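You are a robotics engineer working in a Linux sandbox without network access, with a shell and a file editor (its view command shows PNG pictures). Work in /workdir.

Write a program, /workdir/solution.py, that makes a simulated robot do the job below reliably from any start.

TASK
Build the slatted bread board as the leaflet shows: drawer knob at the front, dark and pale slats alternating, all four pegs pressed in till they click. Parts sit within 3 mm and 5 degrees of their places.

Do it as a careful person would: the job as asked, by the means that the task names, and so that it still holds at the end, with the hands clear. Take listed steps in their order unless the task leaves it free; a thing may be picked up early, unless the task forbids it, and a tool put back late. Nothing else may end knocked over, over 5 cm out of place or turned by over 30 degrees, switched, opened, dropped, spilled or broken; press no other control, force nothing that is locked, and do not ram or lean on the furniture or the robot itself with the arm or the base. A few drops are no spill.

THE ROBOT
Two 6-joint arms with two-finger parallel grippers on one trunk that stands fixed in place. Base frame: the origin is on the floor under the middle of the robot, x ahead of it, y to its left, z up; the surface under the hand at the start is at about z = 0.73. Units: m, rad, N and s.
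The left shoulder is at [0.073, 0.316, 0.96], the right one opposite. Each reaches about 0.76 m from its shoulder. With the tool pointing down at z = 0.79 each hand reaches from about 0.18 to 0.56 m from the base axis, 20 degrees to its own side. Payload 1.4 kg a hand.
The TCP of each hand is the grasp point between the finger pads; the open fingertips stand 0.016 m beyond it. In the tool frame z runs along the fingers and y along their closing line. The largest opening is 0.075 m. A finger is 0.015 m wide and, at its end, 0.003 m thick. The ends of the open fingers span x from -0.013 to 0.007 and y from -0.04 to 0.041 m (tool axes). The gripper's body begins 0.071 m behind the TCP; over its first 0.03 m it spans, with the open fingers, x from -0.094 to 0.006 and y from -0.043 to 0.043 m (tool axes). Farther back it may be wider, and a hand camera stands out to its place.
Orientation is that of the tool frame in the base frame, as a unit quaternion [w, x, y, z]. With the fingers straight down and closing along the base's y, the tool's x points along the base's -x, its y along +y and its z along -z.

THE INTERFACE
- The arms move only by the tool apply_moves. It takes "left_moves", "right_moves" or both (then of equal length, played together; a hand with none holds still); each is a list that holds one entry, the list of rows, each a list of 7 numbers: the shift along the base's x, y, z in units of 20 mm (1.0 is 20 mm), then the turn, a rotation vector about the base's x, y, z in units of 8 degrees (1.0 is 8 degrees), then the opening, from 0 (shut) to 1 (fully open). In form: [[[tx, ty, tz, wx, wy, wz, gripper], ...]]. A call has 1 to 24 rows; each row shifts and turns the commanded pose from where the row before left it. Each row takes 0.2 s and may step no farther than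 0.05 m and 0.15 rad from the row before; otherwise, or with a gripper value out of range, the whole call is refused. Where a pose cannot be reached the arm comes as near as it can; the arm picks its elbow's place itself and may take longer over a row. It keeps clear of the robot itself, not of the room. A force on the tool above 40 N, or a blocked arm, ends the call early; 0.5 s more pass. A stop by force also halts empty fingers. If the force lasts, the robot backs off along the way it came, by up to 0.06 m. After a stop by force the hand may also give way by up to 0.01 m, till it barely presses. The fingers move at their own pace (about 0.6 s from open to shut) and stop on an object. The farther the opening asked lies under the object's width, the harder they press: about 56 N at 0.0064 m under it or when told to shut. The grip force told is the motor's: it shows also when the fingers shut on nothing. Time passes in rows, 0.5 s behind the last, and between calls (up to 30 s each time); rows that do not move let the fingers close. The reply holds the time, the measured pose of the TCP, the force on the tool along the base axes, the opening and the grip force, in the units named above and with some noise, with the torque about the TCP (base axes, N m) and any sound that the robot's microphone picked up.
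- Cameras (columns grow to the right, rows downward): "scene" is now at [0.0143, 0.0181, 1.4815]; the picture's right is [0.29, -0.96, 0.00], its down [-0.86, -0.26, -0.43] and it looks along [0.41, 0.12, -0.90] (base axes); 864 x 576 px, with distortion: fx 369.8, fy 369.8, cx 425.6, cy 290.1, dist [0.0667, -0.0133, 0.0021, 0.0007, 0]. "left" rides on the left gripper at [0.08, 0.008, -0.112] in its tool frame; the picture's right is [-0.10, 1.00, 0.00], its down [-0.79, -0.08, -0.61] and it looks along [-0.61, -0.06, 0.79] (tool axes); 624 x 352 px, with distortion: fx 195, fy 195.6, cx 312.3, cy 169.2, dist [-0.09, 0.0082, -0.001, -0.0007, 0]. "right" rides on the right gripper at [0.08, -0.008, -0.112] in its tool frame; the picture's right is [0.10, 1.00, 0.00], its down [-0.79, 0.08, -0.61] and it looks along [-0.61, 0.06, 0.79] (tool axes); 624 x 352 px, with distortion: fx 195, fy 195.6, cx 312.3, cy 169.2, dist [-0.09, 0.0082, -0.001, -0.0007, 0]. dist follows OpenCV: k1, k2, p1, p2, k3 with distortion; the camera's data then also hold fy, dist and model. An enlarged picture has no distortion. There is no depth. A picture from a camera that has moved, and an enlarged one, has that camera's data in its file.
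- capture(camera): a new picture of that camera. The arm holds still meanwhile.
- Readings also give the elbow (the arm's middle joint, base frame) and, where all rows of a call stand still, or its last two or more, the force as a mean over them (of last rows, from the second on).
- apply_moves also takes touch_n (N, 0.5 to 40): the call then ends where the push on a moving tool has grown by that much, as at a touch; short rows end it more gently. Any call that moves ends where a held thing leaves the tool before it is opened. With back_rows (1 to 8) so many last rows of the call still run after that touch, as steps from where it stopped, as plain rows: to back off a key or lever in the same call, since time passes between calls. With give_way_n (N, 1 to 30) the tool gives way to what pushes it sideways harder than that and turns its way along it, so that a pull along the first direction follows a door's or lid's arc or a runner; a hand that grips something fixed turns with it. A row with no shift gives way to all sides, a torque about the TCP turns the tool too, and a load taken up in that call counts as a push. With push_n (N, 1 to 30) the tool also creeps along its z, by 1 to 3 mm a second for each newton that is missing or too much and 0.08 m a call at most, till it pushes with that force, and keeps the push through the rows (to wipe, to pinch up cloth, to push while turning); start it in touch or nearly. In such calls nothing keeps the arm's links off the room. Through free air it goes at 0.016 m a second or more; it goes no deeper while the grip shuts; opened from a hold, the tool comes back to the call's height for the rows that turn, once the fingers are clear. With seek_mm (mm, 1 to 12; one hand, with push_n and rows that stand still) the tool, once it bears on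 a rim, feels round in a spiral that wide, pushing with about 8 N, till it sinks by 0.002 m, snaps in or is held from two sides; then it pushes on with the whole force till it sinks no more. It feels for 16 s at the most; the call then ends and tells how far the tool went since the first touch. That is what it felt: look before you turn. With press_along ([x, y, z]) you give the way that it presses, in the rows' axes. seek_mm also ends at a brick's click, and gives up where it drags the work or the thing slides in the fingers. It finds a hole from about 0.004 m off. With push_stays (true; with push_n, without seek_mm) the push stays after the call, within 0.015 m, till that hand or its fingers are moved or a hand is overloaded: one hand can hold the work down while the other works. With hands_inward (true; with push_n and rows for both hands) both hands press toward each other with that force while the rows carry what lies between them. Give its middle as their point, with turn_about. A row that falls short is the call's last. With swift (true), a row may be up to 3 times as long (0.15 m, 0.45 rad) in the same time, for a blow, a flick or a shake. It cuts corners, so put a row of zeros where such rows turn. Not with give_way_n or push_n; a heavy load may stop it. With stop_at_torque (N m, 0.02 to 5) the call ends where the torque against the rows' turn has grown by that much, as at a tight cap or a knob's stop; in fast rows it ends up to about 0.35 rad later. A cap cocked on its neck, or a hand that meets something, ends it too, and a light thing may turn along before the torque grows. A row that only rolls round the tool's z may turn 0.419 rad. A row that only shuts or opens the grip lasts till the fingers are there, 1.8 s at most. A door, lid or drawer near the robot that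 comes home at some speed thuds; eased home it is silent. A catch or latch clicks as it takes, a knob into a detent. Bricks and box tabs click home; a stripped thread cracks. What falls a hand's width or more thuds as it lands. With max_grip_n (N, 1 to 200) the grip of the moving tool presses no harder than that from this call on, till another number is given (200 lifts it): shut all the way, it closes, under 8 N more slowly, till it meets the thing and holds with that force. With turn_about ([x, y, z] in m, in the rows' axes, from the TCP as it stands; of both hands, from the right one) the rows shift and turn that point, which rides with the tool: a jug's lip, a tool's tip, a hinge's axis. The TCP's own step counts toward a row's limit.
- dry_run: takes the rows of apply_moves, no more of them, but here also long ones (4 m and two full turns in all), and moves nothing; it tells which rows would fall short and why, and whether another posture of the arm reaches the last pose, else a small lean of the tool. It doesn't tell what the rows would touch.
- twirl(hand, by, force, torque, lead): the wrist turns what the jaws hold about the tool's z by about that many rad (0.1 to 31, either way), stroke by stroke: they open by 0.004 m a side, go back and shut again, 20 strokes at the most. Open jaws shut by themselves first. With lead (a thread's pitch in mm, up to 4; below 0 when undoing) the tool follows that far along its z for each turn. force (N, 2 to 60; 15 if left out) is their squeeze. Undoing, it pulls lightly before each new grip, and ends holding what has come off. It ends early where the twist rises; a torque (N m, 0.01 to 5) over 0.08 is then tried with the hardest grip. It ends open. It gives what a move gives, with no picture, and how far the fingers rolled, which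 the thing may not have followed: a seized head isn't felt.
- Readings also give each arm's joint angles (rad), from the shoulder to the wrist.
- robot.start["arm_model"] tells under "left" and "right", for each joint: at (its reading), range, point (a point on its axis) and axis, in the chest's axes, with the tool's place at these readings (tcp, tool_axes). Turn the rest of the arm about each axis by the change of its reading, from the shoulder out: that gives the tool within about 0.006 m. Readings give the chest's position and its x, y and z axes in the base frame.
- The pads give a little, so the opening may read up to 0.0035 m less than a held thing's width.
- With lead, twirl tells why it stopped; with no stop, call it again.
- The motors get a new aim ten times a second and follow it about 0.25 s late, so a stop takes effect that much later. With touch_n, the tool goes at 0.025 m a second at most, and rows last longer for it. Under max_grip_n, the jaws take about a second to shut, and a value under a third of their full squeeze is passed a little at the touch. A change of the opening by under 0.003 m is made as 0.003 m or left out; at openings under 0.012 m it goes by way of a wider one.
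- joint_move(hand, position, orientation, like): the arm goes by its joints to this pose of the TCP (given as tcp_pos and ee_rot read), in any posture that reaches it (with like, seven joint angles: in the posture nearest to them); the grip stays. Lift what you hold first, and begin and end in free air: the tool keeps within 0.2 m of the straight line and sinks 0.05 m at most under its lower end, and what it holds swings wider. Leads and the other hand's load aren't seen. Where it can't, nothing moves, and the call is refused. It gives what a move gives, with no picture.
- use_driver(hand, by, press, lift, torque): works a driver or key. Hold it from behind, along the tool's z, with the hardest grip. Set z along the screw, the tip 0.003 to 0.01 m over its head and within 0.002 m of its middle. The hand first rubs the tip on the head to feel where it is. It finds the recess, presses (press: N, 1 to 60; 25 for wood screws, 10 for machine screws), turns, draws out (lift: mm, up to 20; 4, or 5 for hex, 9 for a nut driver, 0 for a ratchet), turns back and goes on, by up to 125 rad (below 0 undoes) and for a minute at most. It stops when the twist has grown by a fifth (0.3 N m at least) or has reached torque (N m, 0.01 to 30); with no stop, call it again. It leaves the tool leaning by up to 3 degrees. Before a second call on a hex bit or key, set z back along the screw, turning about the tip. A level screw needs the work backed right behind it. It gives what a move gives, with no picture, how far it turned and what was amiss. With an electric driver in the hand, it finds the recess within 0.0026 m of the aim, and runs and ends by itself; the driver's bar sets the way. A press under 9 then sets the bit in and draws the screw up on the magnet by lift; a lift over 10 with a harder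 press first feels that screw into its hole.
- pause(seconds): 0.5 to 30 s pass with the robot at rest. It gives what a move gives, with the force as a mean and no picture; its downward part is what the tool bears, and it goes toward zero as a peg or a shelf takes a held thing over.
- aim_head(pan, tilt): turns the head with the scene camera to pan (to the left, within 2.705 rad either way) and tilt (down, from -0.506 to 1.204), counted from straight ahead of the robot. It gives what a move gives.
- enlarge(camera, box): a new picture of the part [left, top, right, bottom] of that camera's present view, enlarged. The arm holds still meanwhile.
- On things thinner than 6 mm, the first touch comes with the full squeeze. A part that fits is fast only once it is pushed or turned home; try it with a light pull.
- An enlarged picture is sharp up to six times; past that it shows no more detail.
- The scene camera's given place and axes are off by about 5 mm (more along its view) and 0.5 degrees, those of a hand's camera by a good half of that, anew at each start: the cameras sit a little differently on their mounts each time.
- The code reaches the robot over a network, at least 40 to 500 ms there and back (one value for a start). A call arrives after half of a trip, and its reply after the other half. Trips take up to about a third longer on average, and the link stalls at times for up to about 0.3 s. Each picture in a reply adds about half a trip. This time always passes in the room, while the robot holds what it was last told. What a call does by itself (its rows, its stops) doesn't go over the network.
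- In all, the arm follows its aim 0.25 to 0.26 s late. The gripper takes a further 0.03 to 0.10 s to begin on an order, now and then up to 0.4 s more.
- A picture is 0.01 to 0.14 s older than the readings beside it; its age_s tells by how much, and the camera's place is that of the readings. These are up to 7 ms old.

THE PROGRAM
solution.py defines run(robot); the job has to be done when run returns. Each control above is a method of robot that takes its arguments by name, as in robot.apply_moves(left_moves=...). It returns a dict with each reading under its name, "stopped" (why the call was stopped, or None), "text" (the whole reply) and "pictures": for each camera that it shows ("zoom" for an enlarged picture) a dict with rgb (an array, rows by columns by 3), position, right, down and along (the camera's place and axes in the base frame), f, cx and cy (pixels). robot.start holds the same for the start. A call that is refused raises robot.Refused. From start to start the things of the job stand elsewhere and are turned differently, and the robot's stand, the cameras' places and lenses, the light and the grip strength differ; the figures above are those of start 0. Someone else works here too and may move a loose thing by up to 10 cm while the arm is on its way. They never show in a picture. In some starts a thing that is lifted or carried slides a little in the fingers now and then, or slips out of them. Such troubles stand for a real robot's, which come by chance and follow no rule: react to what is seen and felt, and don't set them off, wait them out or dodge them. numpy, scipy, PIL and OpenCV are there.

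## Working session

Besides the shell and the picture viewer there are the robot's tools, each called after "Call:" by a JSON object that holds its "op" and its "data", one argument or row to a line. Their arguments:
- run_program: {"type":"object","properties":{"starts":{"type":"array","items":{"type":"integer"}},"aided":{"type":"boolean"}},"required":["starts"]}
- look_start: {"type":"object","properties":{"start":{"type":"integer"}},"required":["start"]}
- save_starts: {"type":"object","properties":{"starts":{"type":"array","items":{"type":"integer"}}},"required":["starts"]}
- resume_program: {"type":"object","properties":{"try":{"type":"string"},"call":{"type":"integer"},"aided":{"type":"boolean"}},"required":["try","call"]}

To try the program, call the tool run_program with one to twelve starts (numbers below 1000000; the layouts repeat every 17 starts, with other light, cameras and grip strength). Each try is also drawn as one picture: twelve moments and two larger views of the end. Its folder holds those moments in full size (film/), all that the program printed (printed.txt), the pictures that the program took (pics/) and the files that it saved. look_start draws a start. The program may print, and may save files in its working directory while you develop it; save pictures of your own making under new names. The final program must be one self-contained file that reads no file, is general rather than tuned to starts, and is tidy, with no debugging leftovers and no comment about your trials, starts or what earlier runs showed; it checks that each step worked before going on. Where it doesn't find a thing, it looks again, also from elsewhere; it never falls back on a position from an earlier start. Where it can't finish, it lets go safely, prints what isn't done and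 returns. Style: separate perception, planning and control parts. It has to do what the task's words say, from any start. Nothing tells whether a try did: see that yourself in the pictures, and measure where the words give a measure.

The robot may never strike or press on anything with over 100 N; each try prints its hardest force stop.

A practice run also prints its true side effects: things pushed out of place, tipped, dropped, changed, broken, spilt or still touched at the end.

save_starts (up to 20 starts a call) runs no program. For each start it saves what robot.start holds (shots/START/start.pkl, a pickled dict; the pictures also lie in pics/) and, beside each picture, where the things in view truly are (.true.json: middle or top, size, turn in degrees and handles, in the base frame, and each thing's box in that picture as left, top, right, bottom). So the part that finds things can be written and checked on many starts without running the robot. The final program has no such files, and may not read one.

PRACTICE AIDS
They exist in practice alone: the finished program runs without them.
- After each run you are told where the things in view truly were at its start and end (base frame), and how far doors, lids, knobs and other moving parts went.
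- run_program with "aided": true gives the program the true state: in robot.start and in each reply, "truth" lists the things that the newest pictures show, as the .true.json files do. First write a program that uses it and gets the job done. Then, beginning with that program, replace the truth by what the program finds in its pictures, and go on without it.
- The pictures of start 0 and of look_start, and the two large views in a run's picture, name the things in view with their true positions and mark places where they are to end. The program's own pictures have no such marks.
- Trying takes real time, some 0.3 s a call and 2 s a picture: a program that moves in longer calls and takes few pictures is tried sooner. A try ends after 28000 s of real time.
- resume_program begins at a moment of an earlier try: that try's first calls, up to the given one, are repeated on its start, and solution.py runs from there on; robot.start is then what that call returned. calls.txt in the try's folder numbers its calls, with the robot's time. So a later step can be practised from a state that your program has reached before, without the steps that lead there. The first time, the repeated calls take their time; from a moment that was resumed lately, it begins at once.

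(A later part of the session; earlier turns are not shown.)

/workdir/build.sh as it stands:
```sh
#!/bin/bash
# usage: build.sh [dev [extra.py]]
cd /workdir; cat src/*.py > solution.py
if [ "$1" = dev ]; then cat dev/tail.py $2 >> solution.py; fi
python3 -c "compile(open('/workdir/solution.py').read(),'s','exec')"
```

```bash
cd /workdir && cat src/27_table.py src/30_arm.py src/40_plan.py src/50_control.py
```

```text
class Table:
    """What is known to be on the table."""

    CELL = 4 * MM

    def __init__(self):
        self.bodies, self.racks, self.base = [], [], None
        self.area = np.array([0.12, -0.75]), np.array([0.8, 0.8])
        self.fence = np.array([-1.0, -0.45, TABLE_Z]), np.array([0.7, 1.0, 2.0])

    def of_kind(self, *kinds):
        return [b for b in self.bodies if b.kind in kinds]

    def loose(self, *kinds):
        return [b for b in self.of_kind(*kinds) if b.parent is None]

    def board(self):
        return [b for b in self.bodies if self.base in b.chain()]

    def obstacles(self):
        return self.bodies + self.racks

    def bound(self):
        """Keeps the work over the mats: a wall or the leaflet may stand beyond them."""
        corners = np.vstack([mat.corners for mat in self.of_kind("mat")])
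        low, high = corners.min(0), corners.max(0)
        self.area = low[:2] - (0.08, 0.1), high[:2] + (0.08, 0.1)
        self.fence = (np.array([-1.0, min(low[1] - 0.09, -0.42), TABLE_Z]),
                      np.array([high[0] + 0.1, max(high[1] + 0.15, 0.6), 2.0]))

    def add_racks(self):
        """Slats and keeper strips lie across two bars each."""
        for kinds in (("dark", "pale"), ("keeper",)):
            parts = [b for b in self.of_kind(*kinds) if on_rack(b)]
            if not parts:
                continue
            heading = np.median([(yaw_of(b.T) + np.pi / 2) % np.pi - np.pi / 2 for b in parts])
            across, along = (np.array([b.T[:2, 3] for b in parts]) @ rotation(UP * heading)[:2, :2]).T
            shape = Shape()
            for y in np.median(along) / MM + np.array([-60, 60]):
                shape.box((across.min() / MM - 24, across.max() / MM + 24), (y - 5, y + 5), (-8, 0), "pale")
            self.racks.append(Body("rack", flat_pose(0, 0, RACK_Z, heading), shape=shape))

    def cells(self, xy):
        low, high = self.area
        return tuple(np.moveaxis(np.rint((np.clip(xy, low, high) - low) / self.CELL).astype(int), -1, 0))

    def floor_plan(self, part):
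        """The height of what a part could be put on, and where something else is in the way."""
        size = np.array(self.cells(self.area[1])) + 1
        levels, blocked = np.full(size, TABLE_Z, np.float32), np.ones(size, np.uint8)

        def draw(picture, points, value):
            outline = np.array(self.cells(points[:, :2]), np.int32).T[:, ::-1].copy()
            cv2.fillConvexPoly(picture, cv2.convexHull(outline), float(value))

        mats = np.vstack([mat.corners for mat in self.of_kind("mat")])
        for shift in (-0.02, 0.0):
            draw(blocked, mats + (shift, 0, 0), 0)
        for body in self.obstacles():
            for k, piece in enumerate(body.shape.pieces if body is not part else ()):
                points = carry(body.T, piece)
                if body.kind in ("mat", "base") and k == 0:
                    draw(levels, points, points[:, 2].max())
                elif np.ptp(piece[:, 2]) > 1.2 * MM:
                    draw(blocked, points, 1)
        return levels, blocked > 0


# ---------------------------------------------------------------------------
# The arms: kinematics, and what the readings miss
# ---------------------------------------------------------------------------

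class Kinematics:
    """An arm of swing, three pitch joints, side tilt and roll, in its own joint angles."""

    JOINTS = (0, 1, 3, 4, 5, 6)

    def __init__(self, model, chest):
        points = carry(chest, model["point"])[list(self.JOINTS)]
        axes = (np.array(model["axis"]) @ chest[:3, :3].T)[list(self.JOINTS)]
        tool = chest @ pose(model["tcp"], np.array(model["tool_axes"]).T)
        wrist = points[5] + axes[5] * ((points[4] - points[5]) @ axes[5])
        self.foot = np.r_[points[0, :2], points[1, 2]]
        self.links = np.linalg.norm(np.diff([self.foot, *points[1:4], wrist], axis=0), axis=1)
        self.wrist = carry(inverse(tool), wrist)
        q = self.joints(tool)
        own_axes = [UP] + [rotation(UP * q[0])[:, 1]] * 3
        own_axes += [rotation(UP * q[0]) @ rotation((0, q[1:4].sum(), 0))[:, 0], tool[:3, 2]]
        sign = np.sign((axes * own_axes).sum(1))
        travel = (np.array(model["range"]) - np.array(model["at"])[:, None])[list(self.JOINTS)]
        self.low, self.high = np.sort(q[:, None] + sign[:, None] * travel, axis=1).T

    def forward(self, q):
        T = pose(self.foot) @ turn(z=q[0]) @ pose((self.links[0], 0, 0))
        for angle, length in zip(q[1:4], self.links[1:]):
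            T = T @ turn(y=angle) @ pose((0, 0, length))
        return T @ turn(x=q[4]) @ turn(z=q[5]) @ pose(-self.wrist)

    def joints(self, T):
        """Joint angles for any number of tool poses; out of reach, the elbow's is negative."""
        R = T[..., :3, :3]
        x, y, z = np.moveaxis(R @ self.wrist + T[..., :3, 3] - self.foot, -1, 0)
        swing = np.arctan2(y, x)
        c, s = np.cos(swing)[..., None], np.sin(swing)[..., None]
        out, side = c * R[..., 0, :] + s * R[..., 1, :], c * R[..., 1, :] - s * R[..., 0, :]
        pitch = np.arctan2(out[..., 2], R[..., 2, 2]) % (2 * np.pi)
        shoulder, upper, fore, hand = self.links
        r, z = np.hypot(x, y) - shoulder - hand * np.sin(pitch), z - hand * np.cos(pitch)
        cosine = (r * r + z * z - upper ** 2 - fore ** 2) / (2 * upper * fore)
        elbow = np.arccos(np.clip(cosine, -1, 1))
        lean = np.arctan2(r, z) - np.arctan2(fore * np.sin(elbow), upper + fore * np.cos(elbow))
        return np.stack([swing, lean, elbow - np.maximum(cosine - 1, 0), pitch - lean - elbow,
                         -np.arcsin(np.clip(side[..., 2], -1, 1)),
                         np.arctan2(side[..., 0], side[..., 1])], -1)


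class Calibration:
    """A Kalman filter for the joints' offsets and the arm's place in the room.

    It turns the pose that the motors read into the true one and back.
    """

    PIVOT = pose((0.38, 0.0, 0.8))
    DRIFT = np.r_[np.full(6, 0.06 * DEG), spread(0.9, 0.12)]

    def __init__(self, kinematics):
        self.kinematics, self.state = kinematics, np.zeros(12)
        self.covariance = np.diag(np.r_[np.array([1, 1.2, 1, 3, 1.3, 3]) * DEG, spread(14, 0.6)] ** 2)
        usual = pose(kinematics.foot * (1, 0.5, 0) + (0.3, 0, 0.82)) @ turn(y=np.pi)
        self.update(usual, usual, np.diag(spread(6, 100) ** 2))

    def stand(self, state):
        return self.PIVOT @ nudge(state[6:]) @ inverse(self.PIVOT)

    def true(self, reading, state=None):
        state = self.state if state is None else state
        q = self.kinematics.joints(reading)
        rest = inverse(self.kinematics.forward(q)) @ reading
        return self.stand(state) @ self.kinematics.forward(q + state[:6]) @ rest

    def reading(self, true):
        T = inverse(self.stand(self.state)) @ true
        q = self.kinematics.joints(T)
        return self.kinematics.forward(q - self.state[:6]) @ inverse(self.kinematics.forward(q)) @ T

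    def room(self, true):
        """How far, in rad, true poses are from the nearest joint stop or a stretched elbow."""
        kinematics = self.kinematics
        q = kinematics.joints(inverse(self.stand(self.state)) @ true) - self.state[:6]
        to_stops = np.minimum(q - kinematics.low, kinematics.high - q).min(-1)
        return np.minimum(to_stops, 0.3 * (q[..., 2] - 0.25))

    def slope(self, reading):
        T = self.true(reading)
        return np.array([offset(T, self.true(reading, self.state + 1e-3 * e)) / 1e-3
                         for e in np.eye(12)]).T

    def doubt(self, reading):
        H = self.slope(reading)
        return np.sqrt(np.diag(H @ self.covariance @ H.T))

    def drift(self, before, after):
        """The model holds less well the farther the arm has gone."""
        way = offset(before, after)
        amount = min(np.linalg.norm(way[:3]) / 0.2 + np.linalg.norm(way[3:]) / 1.0 + 0.05, 2.0)
        self.covariance = self.covariance + np.diag(self.DRIFT ** 2) * amount

    def update(self, reading, seen, covariance):
        H = self.slope(reading)
        gain = self.covariance @ H.T @ np.linalg.inv(H @ self.covariance @ H.T + covariance)
        self.state = self.state + gain @ offset(self.true(reading), seen)
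        self.covariance = self.covariance - gain @ H @ self.covariance


# ---------------------------------------------------------------------------
# Planning: grasps, resting places and routes
# ---------------------------------------------------------------------------

# site: a frame on the part at the fingertips' level, with y along what is gripped;
# shifts: where along it to grip, toward the hand's camera (best first, then the range)
Grip = namedtuple("Grip", "width site shifts pitches openings rolls")
BAR_PITCHES = range(-30, 36, 5)
SLAT_GRIP = Grip(12, pose((0, 0, 2 * MM)), (25, -20, 50), BAR_PITCHES, (26, 19), (0, 8, 15, 22))
GRIPS = {
    "rail": Grip(24, pose((0, 0, 13 * MM)), (35, -15, 70), BAR_PITCHES, (44, 33), (0, 8)),
    "back": Grip(16, pose((0, 0, 16 * MM)), (5, -25, 45), BAR_PITCHES, (34, 25), (0, 8, 15, 22)),
    "drawer": Grip(5, flat_pose(0, -112.5 * MM, 17 * MM, np.pi / 2), (30, -55, 55), BAR_PITCHES,
                   (22, 14), (0, 8)),
    "dark": SLAT_GRIP,
    "pale": SLAT_GRIP,
    "keeper": Grip(24, pose((0, 0, 2 * MM)), (35, -15, 70), BAR_PITCHES, (38, 31), (0, 8, 14, 20)),
    "peg": Grip(16, pose((0, 0, 56 * MM)), None, range(-60, 111, 5), (30, 23), (0,)),
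}
ONTO = pose(R=np.array([[0.0, 1, 0], [1, 0, 0], [0, 0, -1]]))
TIP = 16 * MM
HOVER = 45 * MM


def grasps_of(kind):
    """Tool poses in a part's frame, and what each costs in sight and hold."""
    grip, poses, costs = GRIPS[kind], [], []
    for pitch in grip.pitches:
        tilted = ONTO @ turn(y=-pitch * DEG)
        if kind == "peg":
            for spin in range(0, 360, 20):
                poses.append(grip.site @ turn(z=spin * DEG) @ tilted @ pose((0, 0, -12 * MM)))
                costs.append(abs(pitch - 15) / 20)
            continue
        best, first, last = grip.shifts
        for shift, spin in itertools.product(range(first, last + 1, 10), (0, np.pi)):
            tips = (0, shift * MM, 6 * MM * abs(np.sin(pitch * DEG)))
            poses.append(grip.site @ turn(z=spin) @ pose(tips) @ tilted @ pose((0, 0, -TIP)))
            costs.append(abs(pitch) / 15 + ((shift - best) / 25) ** 2)
    return np.array(poses), np.array(costs)


GRASPS = {kind: grasps_of(kind) for kind in GRIPS}
SKINS = {kind: SHAPES[kind].skin(7 * MM) for kind in GRIPS}
FINGER_SKIN = np.vstack([(lambda p: p[p[:, 2] > -15 * MM])(FINGERS[1].skin(3 * MM)),
                         (lambda p: p[p[:, 2] <= -15 * MM])(FINGERS[1].skin(9 * MM))])
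BODY_SKIN = np.vstack([PALM.skin(16 * MM), CAMERA_ARM.skin(12 * MM)])


def gripper_points(opening):
    """Points on the gripper, and the room that each wants around it."""
    finger = FINGER_SKIN + (0, opening / 2, 0)
    points = np.vstack([finger, finger * (1, -1, 1), BODY_SKIN])
    return points, np.clip(0.9 * MM + 0.06 * (TIP - points[:, 2]), 0, 7 * MM)


class Planner:
    """Chooses how to take parts and where to put them, clear of all that is on the table."""

    def __init__(self, hands, table):
        self.hands, self.table = hands, table

    def gap(self, points, wanted, without=()):
        """By how much points in the room miss everything, beyond the room they want."""
        wanted = np.broadcast_to(wanted, len(points))
        low, high = self.table.fence
        gap = (np.minimum(points - low, high - points).min(1) - wanted).min()
        near = points[:, 2] - wanted < TABLE_Z + 0.11
        points, wanted = points[near], wanted[near]
        for body in self.table.obstacles() if len(points) else ():
            if body in without:
                continue
            local, (a, b) = carry(inverse(body.T), points), body.shape.bounds
            some = np.maximum(a - local, local - b).max(1) - wanted < gap
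            if some.any():
                blocks, local = body.shape.blocks, local[some, None]
                outside = np.maximum(blocks[:, 0] - local, local - blocks[:, 1]).max(2).min(1)
                gap = min(gap, (outside - wanted[some]).min())
        return gap

    def clear(self, T, opening, without=()):
        points, wanted = gripper_points(opening)
        return self.gap(carry(T, points), wanted, without) > 0

    @staticmethod
    def strain(hand, T):
        """The cost of working at tool poses; infinite out of reach."""
        room = hand.model.room(T)
        above = hand.model.room(pose(UP * 0.6 * HOVER) @ T)
        cost = (np.maximum(0.22 - room, 0) / 0.1) ** 2
        return np.where((room > 0.025) & (above > 0), cost, np.inf)

    @staticmethod
    def rolled(part, grasp, roll):
        """The tool's pose for a grasp, leant about the part's length; the part then follows."""
        site = GRIPS[part.kind].site @ pose((0, 0, 4 * MM))
        return part.T @ site @ turn(y=roll * DEG) @ inverse(site) @ grasp

    def picks(self, hand, part):
        """For each grasp of a part where it lies: the cost, and the roll that it needs."""
        grasps, costs = GRASPS[part.kind]
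        rolls = np.array([sign * r for r in GRIPS[part.kind].rolls for sign in (1, -1)][1:])
        cost = np.array([self.strain(hand, self.rolled(part, grasps, r)) + abs(r) / 3.5 for r in rolls])
        if part.kind == "peg":
            cost[:, np.abs((part.T @ grasps)[:, 2, 1]) > 0.12] = np.inf
        return cost.min(0) + costs, rolls[cost.argmin(0)]

    def opening_for(self, part, T):
        """The widest opening with which the fingers fit round a part, or None."""
        without = [part] if part.kind == "peg" else []
        return next((o * MM for o in GRIPS[part.kind].openings if self.clear(T, o * MM, without)), None)

    def can_leave(self, part, goal, grasp):
        """Whether the fingers fit, and can open, with a part at a goal."""
        before = part.local
        part.put(goal)
        fits = self.clear(goal @ grasp, (GRIPS[part.kind].width + 6) * MM,
                          [part] if part.kind == "peg" else [])
        part.local = before
        return fits

    def direct(self, part, goals):
        """The cheapest way of taking a part to one of the goals in one grasp."""
        grasps, best = GRASPS[part.kind][0], None
        for hand in self.hands:
            pick, rolls = self.picks(hand, part)
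            total = pick + self.strain(hand, goals[:, None] @ grasps)
            for _ in range(300):
                g, n = np.unravel_index(total.argmin(), total.shape)
                if total[g, n] >= (best.cost if best else np.inf):
                    break
                if self.opening_for(part, self.rolled(part, grasps[n], rolls[n])) is None:
                    total[:, n] = np.inf
                elif not self.can_leave(part, goals[g], grasps[n]):
                    total[g, n] = np.inf
                else:
                    best = Move(total[g, n], hand, part, grasps[n], rolls[n], None)
        return best

    def rests(self, part):
        """Poses in which a part can be put down on something level and free."""
        low, high = self.table.area
        xs, ys = np.arange(low[0], high[0], 20 * MM), np.arange(low[1], high[1], 20 * MM)
        a, b = part.shape.bounds
        if part.kind == "peg":
            lying, a, b = lying_peg(0, 0, 0, 0), (-8 * MM, -31 * MM), (8 * MM, 31 * MM)
        else:
            lying = pose((-(a[0] + b[0]) / 2, -(a[1] + b[1]) / 2, 0))
            a, b = -(b - a) / 2, (b - a) / 2
        levels, blocked = self.table.floor_plan(part)
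        outline = np.array([(x, y) for x in np.linspace(a[0] - 8 * MM, b[0] + 8 * MM, 5)
                            for y in np.linspace(a[1] - 8 * MM, b[1] + 8 * MM, 25)])
        middles, poses = np.array(list(itertools.product(xs, ys))), []
        for yaw in np.arange(0, 360, 15) * DEG:
            cells = self.table.cells(middles[:, None] + outline @ rotation(UP * yaw)[:2, :2].T)
            under, middle = levels[cells], levels[self.table.cells(middles)]
            level = np.abs(under - middle[:, None]) < MM
            bearing = level.reshape(len(middles), 5, 25)[:, :, 5:-5].all((1, 2))
            good = bearing & (level | (under < middle[:, None])).all(1) & ~blocked[cells].any(1)
            poses += [flat_pose(*xy, z, yaw) @ lying for xy, z in zip(middles[good], middle[good])]
        return np.array(poses).reshape(-1, 4, 4)

    def by_way_of(self, part, goals, rests, held_by=None):
        """The first of two moves that take a part to a goal with a new grasp in between."""
        grasps, costs = GRASPS[part.kind]
        if not len(rests):
            return None
        rests = rests[np.random.default_rng(0).permutation(len(rests))[:400000 // len(grasps)]]
        way = np.linalg.norm(rests[:, :2, 3] - goals[0, :2, 3], axis=1) / 0.3
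        upright = np.abs((rests[:, None] @ grasps)[..., 2, 1]) < 0.12
        firsts, seconds = [], []
        for hand in self.hands:
            resting = np.where(upright, self.strain(hand, rests[:, None] @ grasps), np.inf)
            ending = self.strain(hand, goals[:, None] @ grasps)
            seconds.append((hand, resting, ending.min(0) + costs, ending.argmin(0)))
            if held_by is None:
                firsts.append((hand, grasps, resting, *self.picks(hand, part)))
            elif hand is held_by:
                grasp = inverse(part.local)[None]
                firsts.append((hand, grasp, self.strain(hand, rests[:, None] @ grasp), np.zeros(1), [0]))
        for _ in range(400):
            there = np.array([resting + pick for _, _, resting, pick, _ in firsts])
            on = np.array([resting + ending for _, resting, ending, _ in seconds])
            total = there.min((0, 2)) + on.min((0, 2)) + way
            k = total.argmin()
            if not np.isfinite(total[k]):
                return None
            i, n = np.unravel_index(there[:, k].argmin(), there[:, k].shape)
            j, m = np.unravel_index(on[:, k].argmin(), on[:, k].shape)
            hand, holds, resting, pick, rolls = firsts[i]
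            _, regrasping, ending, goal = seconds[j]
            if not held_by and self.opening_for(part, self.rolled(part, holds[n], rolls[n])) is None:
                pick[n] = np.inf
            elif not self.can_leave(part, goals[goal[m]], grasps[m]):
                ending[m] = np.inf
            elif not self.can_leave(part, rests[k], holds[n]):
                resting[k, n] = np.inf
            elif not self.can_leave(part, rests[k], grasps[m]):
                regrasping[k, m] = np.inf
            else:
                return Move(total[k] + REGRASP_COST, hand, part, holds[n], rolls[n], rests[k])
        return None

    def move_for(self, parts, goals):
        """The next move that brings one of the parts toward one of the goals, or None."""
        moves = [m for m in (self.direct(part, goals) for part in parts) if m]
        if min([m.cost for m in moves] + [np.inf]) > REGRASP_COST + 3:
            moves += [m for m in (self.by_way_of(p, goals, self.rests(p)) for p in parts[:2]) if m]
        return min(moves, key=lambda move: move.cost, default=None)

    def goal_for(self, hand, part, goals):
        """The goal that suits the way in which a part now lies in the hand, or None."""
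        grasp = inverse(part.local)
        costs = self.strain(hand, goals @ grasp) + 0.1 * np.array(
            [np.linalg.norm(offset(part.T, goal)[3:]) for goal in goals])
        return next((k for k in np.argsort(costs) if np.isfinite(costs[k])
                     and self.can_leave(part, goals[k], grasp)), None)

    def route(self, hand, goal):
        """Legs of tool poses from where the hand is to a goal: up, across as low as is safe, down."""
        start, (points, _) = hand.frame.T, gripper_points(hand.opening)
        if hand.load:
            points = np.vstack([points[::3], carry(hand.load.local, SKINS[hand.load.kind])])
        swing = yaw_of(goal @ inverse(start))
        floor = min(carry(T, points)[:, 2].min() for T in (start, goal))
        fallback = None
        for height in floor + np.arange(0, 0.16, 0.015):
            for winding in sorted(swing + np.array([0, 2, -2]) * np.pi, key=abs)[:2]:
                across = [self.eased(hand, T, points, height) for T in self.sweep(hand, start, goal, winding)]
                room = hand.model.room(np.array(across)).min()
                if room < -0.02:
                    continue
                gap = min(self.gap(carry(T, points), 14 * MM, [hand.load]) for T in across)
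                legs = [[start, across[0]], across, [across[-1], goal]]
                if gap > 0:
                    return legs
                if gap > -10 * MM and (fallback is None or gap > fallback[0]):
                    fallback = gap, legs
        if fallback is None:
            raise Setback("no clear way for the %s hand" % hand.side)
        return fallback[1]

    @staticmethod
    def sweep(hand, start, goal, winding):
        """Poses with the wrist on a straight line and the tool turning about the vertical."""
        wrist = hand.model.kinematics.wrist
        a, b = carry(start, wrist), carry(goal, wrist)
        rest = rotvec(inverse(turn(z=winding) @ start) @ goal)
        count = int(np.linalg.norm(b - a) / 0.02 + (abs(winding) + np.linalg.norm(rest)) / 0.12) + 2
        return [pose(a + t * (b - a), turn(z=t * winding) @ start @ turn(*t * rest)) @ pose(-wrist)
                for t in np.linspace(0, 1, count)]

    @staticmethod
    def eased(hand, T, points, height):
        """A pose raised till all points are above a height, and leant outward if the arm needs it."""
        sideways = unit(np.cross(T[:3, 3] - hand.model.kinematics.foot, UP))
        for lean in np.arange(0, 31, 2) * DEG:
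            leant = pose(T[:3, 3], turn(*sideways * lean) @ T)
            leant[2, 3] += max(height - carry(leant, points)[:, 2].min(), 0)
            if hand.model.room(leant) > 0.01:
                break
        return leant


# rest is where the part is to be put down for a new grasp, or None
Move = namedtuple("Move", "cost hand part grasp roll rest")
REGRASP_COST = 6.0


# ---------------------------------------------------------------------------
# Control: one hand
# ---------------------------------------------------------------------------

FULL_OPENING = 75 * MM
ROW_SHIFT, ROW_TURN, ROWS_PER_CALL = 20 * MM, 8 * DEG, 24
FAST, GENTLE = 40 * MM, 8 * MM


def between(A, B, t):
    return pose(A[:3, 3] + t * (B[:3, 3] - A[:3, 3]), A @ turn(*t * rotvec(inverse(A) @ B)))


def paced(poses, step):
    """Poses for successive rows along a path, starting and ending at half speed."""
    ways = [offset(A, B) for A, B in zip(poses, poses[1:])]
    lengths = [max(np.linalg.norm(w[:3]) / step, np.linalg.norm(w[3:]) / 0.125, 1e-6) for w in ways]
    marks = np.r_[0, np.cumsum(lengths)]
    count = int(np.ceil(marks[-1] + 1)) if marks[-1] > 0.5 else 1
    speeds = np.r_[0.5, np.ones(count - 2), 0.5] if count > 1 else np.ones(1)
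    places = np.interp(np.cumsum(speeds) / speeds.sum() * marks[-1], marks, np.arange(len(marks)))
    starts = np.minimum(places.astype(int), len(ways) - 1)
    return [between(poses[k], poses[k + 1], p - k) for k, p in zip(starts, places)]


class Hand:
    """Moves one arm to true poses, and knows where its fingers, camera and load are."""

    def __init__(self, robot, side):
        self.robot, self.side, start = robot, side, robot.start
        model = start["arm_model"][side]
        chest = pose(start["chest position"], np.array(start["chest axes"]).T)
        self.model = Calibration(Kinematics(model, chest))
        self.reading = self.command = chest @ pose(model["tcp"], np.array(model["tool_axes"]).T)
        self.mount = inverse(self.reading) @ camera_pose(start["pictures"][side])
        self.seen_at = self.reading
        self.frame = Frame(self.reading)
        self.camera = Frame(self.mount, self.frame)
        self.fingers = {s: Body("robot", np.eye(4), self.frame, FINGERS[s], False) for s in FINGERS}
        self.bodies = [Body("robot", np.eye(4), self.frame, PALM, False), *self.fingers.values()]
        self.opening, self.load, self.parked, self.calibrated = FULL_OPENING, None, False, False
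        self.take_in(start)

    def take_in(self, reply):
        self.reply = reply
        self.reading = pose(reply[self.side + "_tcp_pos"], from_quaternion(reply[self.side + "_ee_rot"]))
        self.width = reply[self.side + "_width"]
        self.frame.local = self.model.true(self.reading)
        for side, finger in self.fingers.items():
            finger.local = pose((0, side * self.width / 2, 0))

    def play(self, poses, **options):
        """One row for each true pose; gives why it was stopped, or None."""
        rows = []
        for T in poses:
            T = self.command if T is None else self.model.reading(T)
            shift, twist = T[:3, 3] - self.command[:3, 3], rotvec(T @ inverse(self.command))
            count = int(max(np.linalg.norm(shift) / 0.049, np.linalg.norm(twist) / 0.148)) + 1
            row = [*shift / ROW_SHIFT / count, *twist / ROW_TURN / count, self.opening / FULL_OPENING]
            rows += [[float(x) for x in row]] * count
            self.command = T
        self.parked = False
        for first in range(0, len(rows), ROWS_PER_CALL):
            moves = {self.side + "_moves": [rows[first:first + ROWS_PER_CALL]]}
            self.take_in(self.robot.apply_moves(**moves, **options))
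            if self.reply["stopped"]:
                self.command = self.reading
                return self.reply["stopped"]
        return None

    @property
    def aim(self):
        return self.model.true(self.command)

    def follow(self, legs, step=FAST):
        """Goes along paths in free air, and takes up half of what the arm then falls short by."""
        legs = [[self.aim] + legs[0][1:]] + legs[1:]
        stopped = self.play([T for leg in legs for T in paced(leg, step)])
        if stopped:
            raise Setback(stopped)
        self.command = between(self.command, self.reading, 0.5)

    def go(self, T, step=FAST):
        self.follow([[self.aim, T]], step)

    def settle(self, T, points, tolerance, tries=4):
        """Goes to a pose till the given points of the tool are within tolerance of their places."""
        for _ in range(tries):
            miss = carry(self.frame.T, points) - carry(T, points)
            if np.linalg.norm(miss * (1, 1, 0.4), axis=1).max() < tolerance:
                break
            self.go(T, GENTLE)

    def set_opening(self, opening):
        self.opening = opening
        return self.play([None])

    def picture(self, box):
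        """An enlarged picture from the hand's camera; the hand's pose is taken from it."""
        picture = self.robot.enlarge(camera=self.side, box=list(box))["pictures"]["zoom"]
        self.reading = camera_pose(picture) @ inverse(self.mount)
        self.model.drift(self.seen_at, self.reading)
        self.seen_at = self.reading
        self.frame.local = self.model.true(self.reading)
        return View(picture, self.camera)
```

```bash
cd /workdir && cat src/55_eyes.py src/70_job.py; cat dev/lib.py dev/t16.py
```

```text
# ---------------------------------------------------------------------------
# Perception: taking pictures and keeping the table's model in step with them
# ---------------------------------------------------------------------------

WIDE_VIEW, TIP_VIEW = (60, 0, 564, 283), (222, 100, 402, 201)
FINE = (3 * MM, 1.9 * MM)


class Eyes:
    def __init__(self, robot, hands, table):
        self.robot, self.hands, self.table = robot, hands, table
        self.scene, self.lens, self.tiles = None, None, []

    def aim_head(self, pan, tilt):
        self.robot.aim_head(pan=pan, tilt=tilt)
        self.lens = self.robot.capture(camera="scene")["pictures"]["scene"]
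        self.scene = Frame(camera_pose(self.lens))

    def scene_view(self, low, high):
        """An enlarged picture of a part of the table."""
        corners = [(x, y, z) for x, y in itertools.product(*zip(low, high)) for z in (TABLE_Z, 0.79)]
        uv = View(self.lens, self.scene).project(np.array(corners))[0]
        size = np.array(self.lens["rgb"].shape[1::-1])
        box = np.r_[np.maximum(uv.min(0) - 4, 0), np.minimum(uv.max(0) + 4, size)]
        picture = self.robot.enlarge(camera="scene", box=box.tolist())["pictures"]["zoom"]
        return View(picture, self.scene)

    def scene_tiles(self):
        low, high = self.table.area
        ys = np.linspace(low[1], high[1], 5)
        return [self.scene_view((low[0], a), (high[0], b)) for a, b in zip(ys, ys[1:])]

    def first_survey(self):
        """Finds the mats, then the base and the parts, and trues up the scene camera on them."""
        table = self.table
        finder = Finder(PlanView([self.scene_view(*table.area)], *table.area), table.bodies)
        if len(finder.find("mat", 2, 0.3)) < 2:
            return False
        table.bound()
        self.tiles = self.scene_tiles()
        finder.plan = PlanView(self.tiles, *table.area)
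        if not finder.find("base", 1, 0.45):
            return False
        table.base = table.of_kind("base")[0]
        self.adjust(5 * MM, *FINE)
        finder.plan = PlanView(self.tiles, *table.area)
        finder.find_kit()
        self.adjust(*FINE)
        table.add_racks()
        return True

    def adjust(self, *reaches):
        free = {b: leeway(b, 4, 1.5) for b in self.table.bodies}
        Fit(self.tiles, self.table.bodies, {self.scene: spread(5, 0.5), **free}).refine(*reaches)

    def survey(self):
        """Forgets the loose things that aren't where they were, and looks for all that is missing."""
        table = self.table
        self.tiles = self.scene_tiles()
        self.follow_board()
        for body in table.loose("holder", *GRIPS):
            fit = Fit(self.tiles, table.bodies, {body: leeway(body, 2, 1)}, [body]).refine(4 * MM, *FINE)
            if fit.support()[0] < 0.62:
                table.bodies.remove(body)
        Finder(PlanView(self.tiles, *table.area), table.bodies).find_kit()

    def follow_board(self):
        """Finds the base again with what is built on it, searching outward from where it was."""
        base, best = self.table.base, (0.0, self.table.base.T)
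        was = base.T
        for shift in sorted(itertools.product(range(-120, 121, 20), repeat=2), key=np.linalg.norm):
            base.put(shifted(was, np.r_[shift, 0] * MM))
            fit = Fit(self.tiles, self.table.bodies, {base: leeway(base, 7, 4)}, self.table.board())
            share = fit.search(22 * MM, 800).refine(5 * MM, *FINE).support()[0]
            best = max(best, (share, base.T), key=lambda pair: pair[0])
            if share > 0.62:
                break
        base.put(best[1])

    def fit(self, hand, view, free, measured=None):
        return Fit([view], self.table.bodies + hand.bodies, free, measured)

    def look(self, hand, box=WIDE_VIEW, anchors=None, free=None):
        """Takes a picture and finds the hand's place in it; gives the picture's fit."""
        view = hand.picture(box)
        anchors = anchors or [b for b in self.table.bodies if b is not hand.load]
        doubt = 1.3 * hand.model.doubt(hand.reading) + spread(0.6, 0.1)
        for widening in (1, 2.5):
            reach = np.clip(5 * doubt[:3].max() * widening, 8 * MM, 40 * MM)
            fit = self.fit(hand, view, {hand.frame: doubt * widening}, anchors)
            share, count = fit.search(reach, 800 if reach < 20 * MM else 3000).refine(
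                *[8 * MM] * int(reach > 20 * MM), 4 * MM, *FINE).support()
            if share > 0.55 and count > 50:
                break
            fit.undo()
        else:
            raise Setback("the %s camera doesn't show what it should" % hand.side)
        hand.model.update(hand.reading, hand.frame.T, fit.covariance)
        hand.frame.local = hand.model.true(hand.reading)
        return view

    def find_fingers(self, hand):
        """Measures where the hand's camera sits against the open fingertips."""
        view, seen = hand.picture(TIP_VIEW), hand.camera.T
        tips = Frame(hand.frame.T)
        fingers = [Body("finger", f.local, tips, f.shape) for f in hand.fingers.values()]
        fit = Fit([view], self.table.bodies + fingers, {tips: spread(3, 0.02)}, fingers)
        if fit.search(9 * MM, 800).refine(3 * MM, 1.5 * MM, 0.8 * MM).support()[0] < 0.6:
            return False
        hand.camera.local = inverse(tips.T) @ seen
        return True

    def find_part(self, hand, view, part, doubt):
        """Fits one part to a hand's picture; gives the share of its edges that is borne out."""
        fit = self.fit(hand, view, {part: doubt}, [part])
        reach = np.clip(3 * doubt[:3].max() + 0.2 * doubt[3:].max(), 6 * MM, 25 * MM)
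        share, count = fit.search(reach, 800).refine(4 * MM, *FINE).support()
        if share < 0.5 or count < 12:
            fit.undo()
        return share if count >= 12 else 0.0


# ---------------------------------------------------------------------------
# The job
# ---------------------------------------------------------------------------

# poses: where a part may lie, in the base's frame; depth: how far it sinks into its fit
Place = namedtuple("Place", "name kind poses depth")


def place(name, kind, xyz, yaws, depth):
    poses = np.array([flat_pose(*np.array(xyz) * MM, yaw * DEG) for yaw in yaws])
    return Place(name, kind, poses, depth * MM)


RAIL_TOP = BASE_TOP + RAIL_HEIGHT
SLAT_Z = RAIL_TOP - NOTCH_DEPTH
SIDES = (("left", -1), ("right", 1))
STEPS = [
    [place(side + " rail", "rail", (s * RAIL_X, 0, BASE_TOP), [90 + 90 * s], 10) for side, s in SIDES],
    [place("back rail", "back", (0, BACK_Y, BASE_TOP), (90, -90), 10)],
    [place("drawer", "drawer", (0, 0, BASE_TOP), [0], RAIL_HEIGHT)],
    [place("dark slat %d" % (k + 4), "dark", (0, k * NOTCH_PITCH, SLAT_Z), (90, -90), NOTCH_DEPTH)
     for k in (3, 1, -1, -3)],
    [place("pale slat %d" % (k + 4), "pale", (0, k * NOTCH_PITCH, SLAT_Z), (90, -90), NOTCH_DEPTH)
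     for k in (2, 0, -2)],
    [place(side + " keeper", "keeper", (s * RAIL_X, 0, RAIL_TOP), (0, 180), 0) for side, s in SIDES],
    [place("%s %s peg" % (end, side), "peg", (s * RAIL_X, e * HOLE_Y, 5), range(0, 360, 10), PEG_SHAFT)
     for end, e in (("back", 1), ("front", -1)) for side, s in SIDES[::-1]],
]
PARKING = {"left": (0.45, -0.5, 1.45, 1.25, 0, 0), "right": (0, -0.5, 1.45, 1.25, 0, 0)}
PADS = pose((0, 0, 10 * MM))
TOOL_DOWN = turn(y=np.pi)


def note(*words):
    pass


def ends_of(part):
    """The middles of a part's two ends, in its own frame."""
    low, high = part.shape.bounds
    if part.kind == "peg":
        return np.array([(0, 0, 0), (0, 0, 20 * MM)])
    return np.array([(0, low[1], 0), (0, high[1], 0)])


def miss_of(part, goal):
    """How far a part's ends are from their places at a goal, in the goal's axes."""
    ends = ends_of(part)
    return carry(inverse(goal) @ part.T, ends) - ends


class Job:
    def __init__(self, robot):
        self.hands = [Hand(robot, side) for side in ("left", "right")]
        self.table = Table()
        self.eyes = Eyes(robot, self.hands, self.table)
        self.planner = Planner(self.hands, self.table)
        self.done = {}

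    # -- getting ready ------------------------------------------------------

    def park(self, hand):
        if not hand.parked:
            goal = hand.model.true(hand.model.kinematics.forward(np.array(PARKING[hand.side])))
            hand.follow(self.planner.route(hand, goal))
            hand.parked = True

    def engage(self, hand):
        """Clears the other arm away, and trues this one up if that is still to do."""
        for other in self.hands:
            if other is not hand:
                self.park(other)
        if hand.calibrated:
            return
        side = 1 if hand.side == "left" else -1
        x, y, _ = self.table.base.centre
        hand.opening = FULL_OPENING
        for shift, z, yaw in ((0.05, 0.87, 0), (0.1, 0.85, -50)):
            goal = flat_pose(min(x - 0.07, 0.42), y + side * shift, z, side * yaw * DEG) @ TOOL_DOWN
            while hand.model.room(goal) < 0.1:
                goal = shifted(goal, 0.01 * unit(hand.model.kinematics.foot - goal[:3, 3]) * (1, 1, 0))
            hand.follow(self.planner.route(hand, goal))
            self.eyes.look(hand)
            if not hand.calibrated and self.eyes.find_fingers(hand):
                hand.calibrated = True
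                self.eyes.look(hand)

    def prepare(self):
        for hand in self.hands:
            self.park(hand)
        self.eyes.aim_head(0.15, 1.1)
        if not self.eyes.first_survey():
            raise Setback("the mats or the base weren't found")

    # -- taking -------------------------------------------------------------

    def grip(self, move):
        """Looks at a part from above it, goes down round it and shuts the fingers."""
        hand, part, planner = move.hand, move.part, self.planner
        self.engage(hand)
        T = planner.rolled(part, move.grasp, move.roll)
        hand.opening = planner.opening_for(part, T) or GRIPS[part.kind].openings[-1] * MM
        hand.follow(planner.route(hand, shifted(T, UP * HOVER)))
        low = part.corners[:, 2].max() + 5 * MM - carry(T, (0, 0, TIP))[2]
        for height, doubt in ((low, spread(3, (2, 1, 2))), (0, spread(1, 0.5))):
            view = self.eyes.look(hand)
            if part.kind == "peg":
                doubt = leeway(part, doubt[0] / MM, 2)
            if part.parent is None:
                share = self.eyes.find_part(hand, view, part, doubt)
                note("seen", part.kind, share, part.centre / MM)
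                if share < 0.5:
                    raise Setback("the %s isn't where it was" % part.kind)
            T = planner.rolled(part, move.grasp, move.roll)
            hand.go(shifted(T, UP * height), 12 * MM)
        hand.settle(T, PADS[None, :3, 3], 1.5 * MM, 2)
        hand.set_opening(0.0)
        note("shut", hand.width / MM)
        if not -3.5 * MM < hand.width - GRIPS[part.kind].width * MM < 2.5 * MM:
            raise Setback("the fingers missed the %s" % part.kind)

    def take(self, move):
        hand, part = move.hand, move.part
        self.grip(move)
        part.ride_on(hand.frame)
        part.local = self.squared(part, move.grasp)
        hand.load = part
        lifted = shifted(hand.aim, UP * HOVER)
        if part.kind == "peg":
            hand.go(shifted(hand.aim, UP * 32 * MM), 10 * MM)
        hand.go(lifted, 20 * MM)
        self.check_load(hand, self.eyes.look(hand), spread((2.5, 0.6, 2), (1 + abs(move.roll) / 3, 2, 0.7)))

    @staticmethod
    def squared(part, grasp):
        """A part's pose in the hand once the pads have squared it up."""
        change = offset(PADS, part.local @ grasp @ PADS)
        if part.kind == "peg":
            change[3:] = 0
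        return PADS @ nudge(change * (1, 0, 1, 0, 1, 0)) @ inverse(PADS) @ inverse(grasp)

    def check_load(self, hand, view, doubt):
        """Measures how the part lies in the hand."""
        part, hold = hand.load, Frame(PADS, hand.frame)
        part.ride_on(hold)
        for widened in (doubt, spread((8, 0.6, 4), (1, 7, 1))):
            fit = self.eyes.fit(hand, view, {hold: widened}, [part])
            reach = np.clip(2.5 * widened[0] + 0.2 * widened[4], 5 * MM, 30 * MM)
            share, count = fit.search(reach, 800).refine(4 * MM, *FINE).support()
            note("held", share, count, fit.strayed() / spread(1, 1))
            if share > 0.55 and count > 10:
                break
            fit.undo()
        part.ride_on(hand.frame)

    # -- putting ------------------------------------------------------------

    def bring(self, hand, goal, height, tolerance=0.4 * MM, tries=4):
        """Holds the load so high over a pose."""
        part = hand.load
        hand.settle(shifted(goal, UP * height) @ inverse(part.local),
                    carry(part.local, ends_of(part)), tolerance, tries)

    def let_go(self, hand, parent):
        part = hand.load
        hand.set_opening((GRIPS[part.kind].width + 6) * MM)
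        part.ride_on(parent)
        hand.load = None
        hand.go(shifted(hand.aim, UP * 22 * MM), 10 * MM)
        return part

    def put_down(self, hand, rest):
        hand.follow(self.planner.route(hand, shifted(rest, UP * 20 * MM) @ inverse(hand.load.local)))
        self.check_load(hand, self.eyes.look(hand), spread((1.5, 0.3, 1), (0.3, 1, 0.3)))
        self.bring(hand, rest, 3 * MM, 1.5 * MM, 2)
        hand.play(paced([hand.aim, shifted(hand.aim, UP * -4 * MM)], 4 * MM))
        part = self.let_go(hand, None)
        part.put(rest)
        hand.go(shifted(hand.aim, UP * 25 * MM))

    def sight(self, hand, first=False):
        """Measures the load against the board."""
        board = [b for b in self.table.board()]
        view = self.eyes.look(hand, anchors=board)
        doubt = spread((1.5, 0.3, 1), (0.3, 1, 0.3)) if first else spread((0.7, 0.2, 0.5), (0.2, 0.4, 0.2))
        self.check_load(hand, view, doubt)

    def put_in(self, hand, spot, local):
        part, base = hand.load, self.table.base
        goal, entry = base.T @ local, spot.depth
        hand.follow(self.planner.route(hand, shifted(goal, UP * (entry + 14 * MM)) @ inverse(part.local)))
        self.sight(hand, True)
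        for attempt in range(4):
            self.bring(hand, goal, entry + 3 * MM, 1.0 * MM, 2)
            self.sight(hand)
            note("over", miss_of(part, goal) / MM)
            self.bring(hand, goal, entry + 1.5 * MM)
            note("aimed", miss_of(part, goal) / MM)
            if self.sink(hand, goal, entry):
                break
            hand.go(shifted(hand.aim, UP * 6 * MM), GENTLE)
        else:
            raise Setback("the %s didn't go in" % spot.name)
        if part.kind == "peg":
            hand.play(paced([hand.aim, shifted(hand.aim, UP * -25 * MM)], 5 * MM))
        else:
            hand.play(paced([hand.aim, shifted(goal, UP * -2.5 * MM) @ inverse(part.local)], 4 * MM))
        note("home", miss_of(part, goal) / MM)
        self.let_go(hand, base)
        view = self.eyes.look(hand, anchors=[b for b in self.table.board() if b is not part])
        share = self.eyes.find_part(hand, view, part, spread(1, 0.5))
        note("placed", spot.name, share, miss_of(part, goal) / MM)
        hand.go(shifted(hand.aim, UP * 20 * MM))

    def sink(self, hand, goal, entry):
        """Lowers the load into its fit, feeling about for it if it bears on the rim."""
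        part = hand.load
        if entry == 0:
            return True
        start = hand.aim
        low = shifted(start, UP * -5.5 * MM)
        hand.play(paced([start, low], 1.5 * MM))
        for radius in (0.8 * MM, 1.6 * MM, 2.5 * MM, None):
            miss = miss_of(part, goal)
            note("sink", miss / MM)
            if miss[0 if part.kind == "peg" else slice(None), 2].max() < entry - 1.8 * MM:
                return True
            if radius:
                middle = goal[:3, 3]
                rows = [pose(middle + radius * np.array([np.cos(a), np.sin(a), 0]))
                        @ turn(z=radius / 0.15 * np.sin(2.5 * a)) @ pose(-middle) @ low
                        for a in np.arange(12) * np.pi / 3]
                hand.play(rows + [low])
        return False

    # -- the steps ----------------------------------------------------------

    def fit_one(self, spots):
        """Fills the one of these places that is easiest; gives it."""
        table, planner = self.table, self.planner
        for _ in range(4):
            parts = sorted(table.loose(spots[0].kind), key=lambda b: b.centre[0])
            options = [(planner.move_for(parts, table.base.T @ s.poses), s) for s in spots]
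            options = [o for o in options if o[0]]
            if not options:
                raise Setback("no way to fit the " + spots[0].name)
            move, spot = max(options, key=lambda o: o[0].cost)
            note("MOVE", spot.name, move.hand.side, move.cost, move.roll, move.rest is not None)
            self.take(move)
            if move.rest is not None:
                self.put_down(move.hand, move.rest)
                continue
            k = planner.goal_for(move.hand, move.part, table.base.T @ spot.poses)
            if k is None:
                raise Setback("can't be put in as it is held")
            self.put_in(move.hand, spot, spot.poses[k])
            self.done[spot.name] = move.part
            return spot

    def draw_board_near(self):
        """Slides the board toward the robot, by a rail, till both arms can work on all of it."""
        table, base = self.table, self.table.base
        mats = table.of_kind("mat")
        front = min(mat.corners[:, 0].min() for mat in mats)
        heading = np.mean([yaw_of(mat.T) for mat in mats])
        middle = np.mean([mat.T[:2, 3] for mat in mats], 0)
        x = max(0.39, front + 0.085)
        goal = flat_pose(x, middle[1] + (x - middle[0]) * np.tan(heading), TABLE_Z, heading - np.pi / 2)
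        moves = [self.planner.direct(rail, (goal @ rail.local)[None]) for rail in table.of_kind("rail")]
        move = min((m for m in moves if m), key=lambda m: m.cost)
        hand = move.hand
        note("DRAG", hand.side, move.cost, offset(base.T, goal) / spread(1, 1))
        self.grip(move)
        hold = inverse(base.T) @ hand.frame.T
        target = shifted(goal @ hold, UP * -3 * MM)
        for _ in range(3):
            hand.play(paced([hand.aim, target], 8 * MM))
            base.put(hand.frame.T @ inverse(hold))
            miss = offset(goal, base.T)
            note("dragged", miss / spread(1, 1), hand.reply[hand.side + "_wrist_force"])
            if np.linalg.norm(miss[:2]) < 8 * MM and abs(miss[5]) < 2.5 * DEG:
                break
            target = flat_pose(*goal[:2, 3], 0, -miss[5]) @ pose(np.r_[-base.T[:2, 3], 0]) @ target
        hand.play(paced([hand.aim, shifted(hand.frame.T, UP * -MM)], 8 * MM))
        base.put(hand.frame.T @ inverse(hold))
        base.put(flat_pose(*base.T[:2, 3], TABLE_Z, yaw_of(base.T)))
        hand.set_opening(40 * MM)
        hand.go(shifted(hand.aim, UP * HOVER), 15 * MM)
        was = base.T
        view = self.eyes.look(hand, anchors=[b for b in table.bodies if b not in table.board()])
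        fit = self.eyes.fit(hand, view, {base: leeway(base, 5, 2)}, table.board())
        note("board", fit.search(20 * MM).refine(5 * MM, *FINE).support(), offset(was, base.T) / spread(1, 1))

    def work(self):
        self.prepare()
        for number, step in enumerate(STEPS):
            if number == 1:
                self.draw_board_near()
            spots = list(step)
            while spots:
                spot = self.fit_one(spots if number == 0 else spots[:1])
                spots = [s for s in spots if s is not spot]


def run(robot):
    Job(robot).work()
import glob,os,pickle,json,time,sys
os.environ.setdefault('OMP_NUM_THREADS','1'); os.environ.setdefault('OPENBLAS_NUM_THREADS','1')
for _f in sorted(glob.glob('/workdir/src/*.py')): exec(compile(open(_f).read(),_f,'exec'))
np.set_printoptions(precision=2,suppress=True,linewidth=170)
def draw(fit,k=0,sc=2):
    e=fit.edges[k]; im=cv2.resize(e.view.rgb[:,:,::-1],None,fx=sc,fy=sc,interpolation=cv2.INTER_CUBIC)
    d,w=e.peaks(); mv=e.linearise([])[0]
    ok=((np.abs(d-mv[:,None])<2.2*e.noise[:,None])&(w>0.3)).any(1)
    for uv,o in zip(e.uv+mv[:,None]*e.normal,ok):
        cv2.circle(im,tuple(np.round(((uv+0.5)*sc-0.5)*8).astype(int)),10,(0,255,0) if o else (255,0,255),-1,cv2.LINE_AA,3)
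    return im
def grid(ims,nc):
    h=max(i.shape[0] for i in ims); w=max(i.shape[1] for i in ims)
    ims=[np.pad(i,((0,h-i.shape[0]),(0,w-i.shape[1]),(0,0))) for i in ims]
    while len(ims)%nc: ims.append(np.zeros_like(ims[0]))
    return np.vstack([np.hstack(ims[i:i+nc]) for i in range(0,len(ims),nc)])
KIND={'bread board base':'base','notched rail':'rail','back rail':'back','crumb drawer':'drawer','dark slat':'dark','pale slat':'pale','keeper strip':'keeper','locking peg':'peg'}
def truth_bodies(truth):
    out=[]
    for t in truth:
        k=KIND[t['name']]
        if t['tilt']>1: continue
        a=t['yaw']*DEG+(np.pi/2 if k in('back','dark','pale') else 0)
        T=flat_pose(t['centre'][0],t['centre'][1],t['foot_top_z'][0],a)
        if k=='drawer': T=T@pose((0,0.0195,0))
        out.append(Body(k,T))
    return out
def six(v): return np.r_[v[:3]*1e3,v[3:]/DEG]
def undist(p):
    K=np.array([[p['f'],0,p['cx']],[0,p['fy'],p['cy']],[0,0,1]]); K2=K.copy(); K2[1,1]=p['f']
    return dict(p,rgb=cv2.undistort(p['rgb'],K,np.array(p['dist'],float),None,K2))
def survey_tiles(tiles,verbose=True):
    cam=Frame(camera_pose(tiles[0])); views=[View(p,cam) for p in tiles]
    area=(0.15,-0.56),(0.72,0.70); B=[]; F=Finder(PlanView(views,*area),B); t=time.time()
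    F.find('mat',2,0.35); F.find('base',1,0.45)
    free={cam:spread(5,0.5)}; free.update({b:leeway(b,5,2) for b in B})
    f=Fit(views,B,free).refine(5*MM,3*MM,1.9*MM)
    F.plan=PlanView(views,*area); F.find_kit()
    free={cam:spread(5,0.5)}; free.update({b:leeway(b,5,2) for b in B})
    f=Fit(views,B,free).refine(3*MM,1.9*MM)
    if verbose:
        print('time',time.time()-t,F.plan.mat_hue,six(f.strayed()[:6]))
        for b in B: print(b.kind,b.centre*1e3,round(yaw_of(b.T)/DEG,1),round(angle_between(b.T[:3,2],UP)/DEG,1),np.round(f.support([b]),2))
    return cam,views,B,f
def compare(B,truth):
    out=[]
    for t in truth:
        c=[b for b in B if b.kind==KIND[t['name']]]
        if not c: out.append((t['name'],None)); continue
        b=min(c,key=lambda b:np.linalg.norm(b.centre-t['centre'])); out.append((t['name'],(b.centre-t['centre'])*1e3))
    return out
def wire(view,bodies,sc=2,im=None,col=(0,255,255)):
    if im is None: im=cv2.resize(view.rgb[:,:,::-1],None,fx=sc,fy=sc,interpolation=cv2.INTER_CUBIC)
    for b in bodies:
        pts,_=outline_points(view,b,3)
        if not len(pts): continue
        W=carry(b.T,pts); ok=view.shows(W); uv,d=view.project(W[ok])
        if not len(uv): continue
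        met=cast(view.frame.T[:3,3],view.rays(uv),bodies)[0]
        for p in uv[met>d-0.002]: cv2.circle(im,tuple(np.round(((p+0.5)*sc-0.5)*8).astype(int)),5,col,-1,cv2.LINE_AA,3)
    return im
from lib import *
class R: pass
for s in sys.argv[1:]:
    L=pickle.load(open(f'/workdir/runs/005_start{s}/log.pkl','rb')); r=R(); r.start=L[0][1]
    job=Job(r); P=job.planner; tb=job.table
    fn=f'/workdir/tmp/map{s}.pkl'
    cam,views,B,f=survey_tiles([x['pictures']['zoom'] for t,x in L if t=='tile'],False)
    tb.bodies=B; tb.base=tb.of_kind('base')[0]; tb.bound(); tb.add_racks()
    print(s,tb.base.centre,tb.fence)
    def desc(m):
        G=m.grasp; return f'{m.hand.side} cost {m.cost:.1f} roll {m.roll} tilt {angle_between(-(m.part.T@G)[:3,2],UP)/DEG:.0f} at {G[:3,3]*1e3}'
    for n,step in enumerate(STEPS):
        if n==1:
            mats=tb.of_kind('mat'); front=min(m.corners[:,0].min() for m in mats); mid=np.mean([m.T[:2,3] for m in mats],0)
            goal=flat_pose(max(0.39,front+0.085),mid[1],TABLE_Z,-np.pi/2)
            for rail in tb.of_kind('rail'):
                m=P.direct(rail,(goal@rail.local)[None]); print('  drag',m and desc(m))
            tb.base.put(goal)
        for spot in step:
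            for _ in range(3):
                t=time.time(); goals=tb.base.T@spot.poses
                m=P.move_for(sorted(tb.loose(spot.kind),key=lambda b:b.centre[0]),goals)
                if m is None: print('  ',spot.name,'NONE'); break
                print('  ',spot.name,desc(m),'' if m.rest is None else f'REST {m.rest[:3,3]} {yaw_of(m.rest)/DEG:.0f}',f'{time.time()-t:.1f}s')
                if m.rest is None:
                    m.part.parent=tb.base; m.part.local=spot.poses[0].copy(); break
                m.part.put(m.rest)
```

View /workdir/start0/pics/000_scene.png

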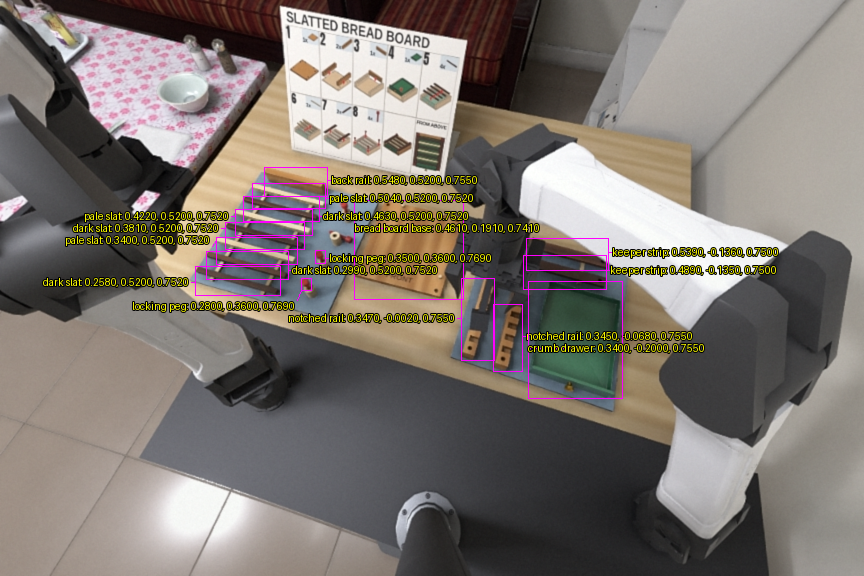

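```bash
cd /workdir && ./build.sh dev
```

```text
(no output)
```

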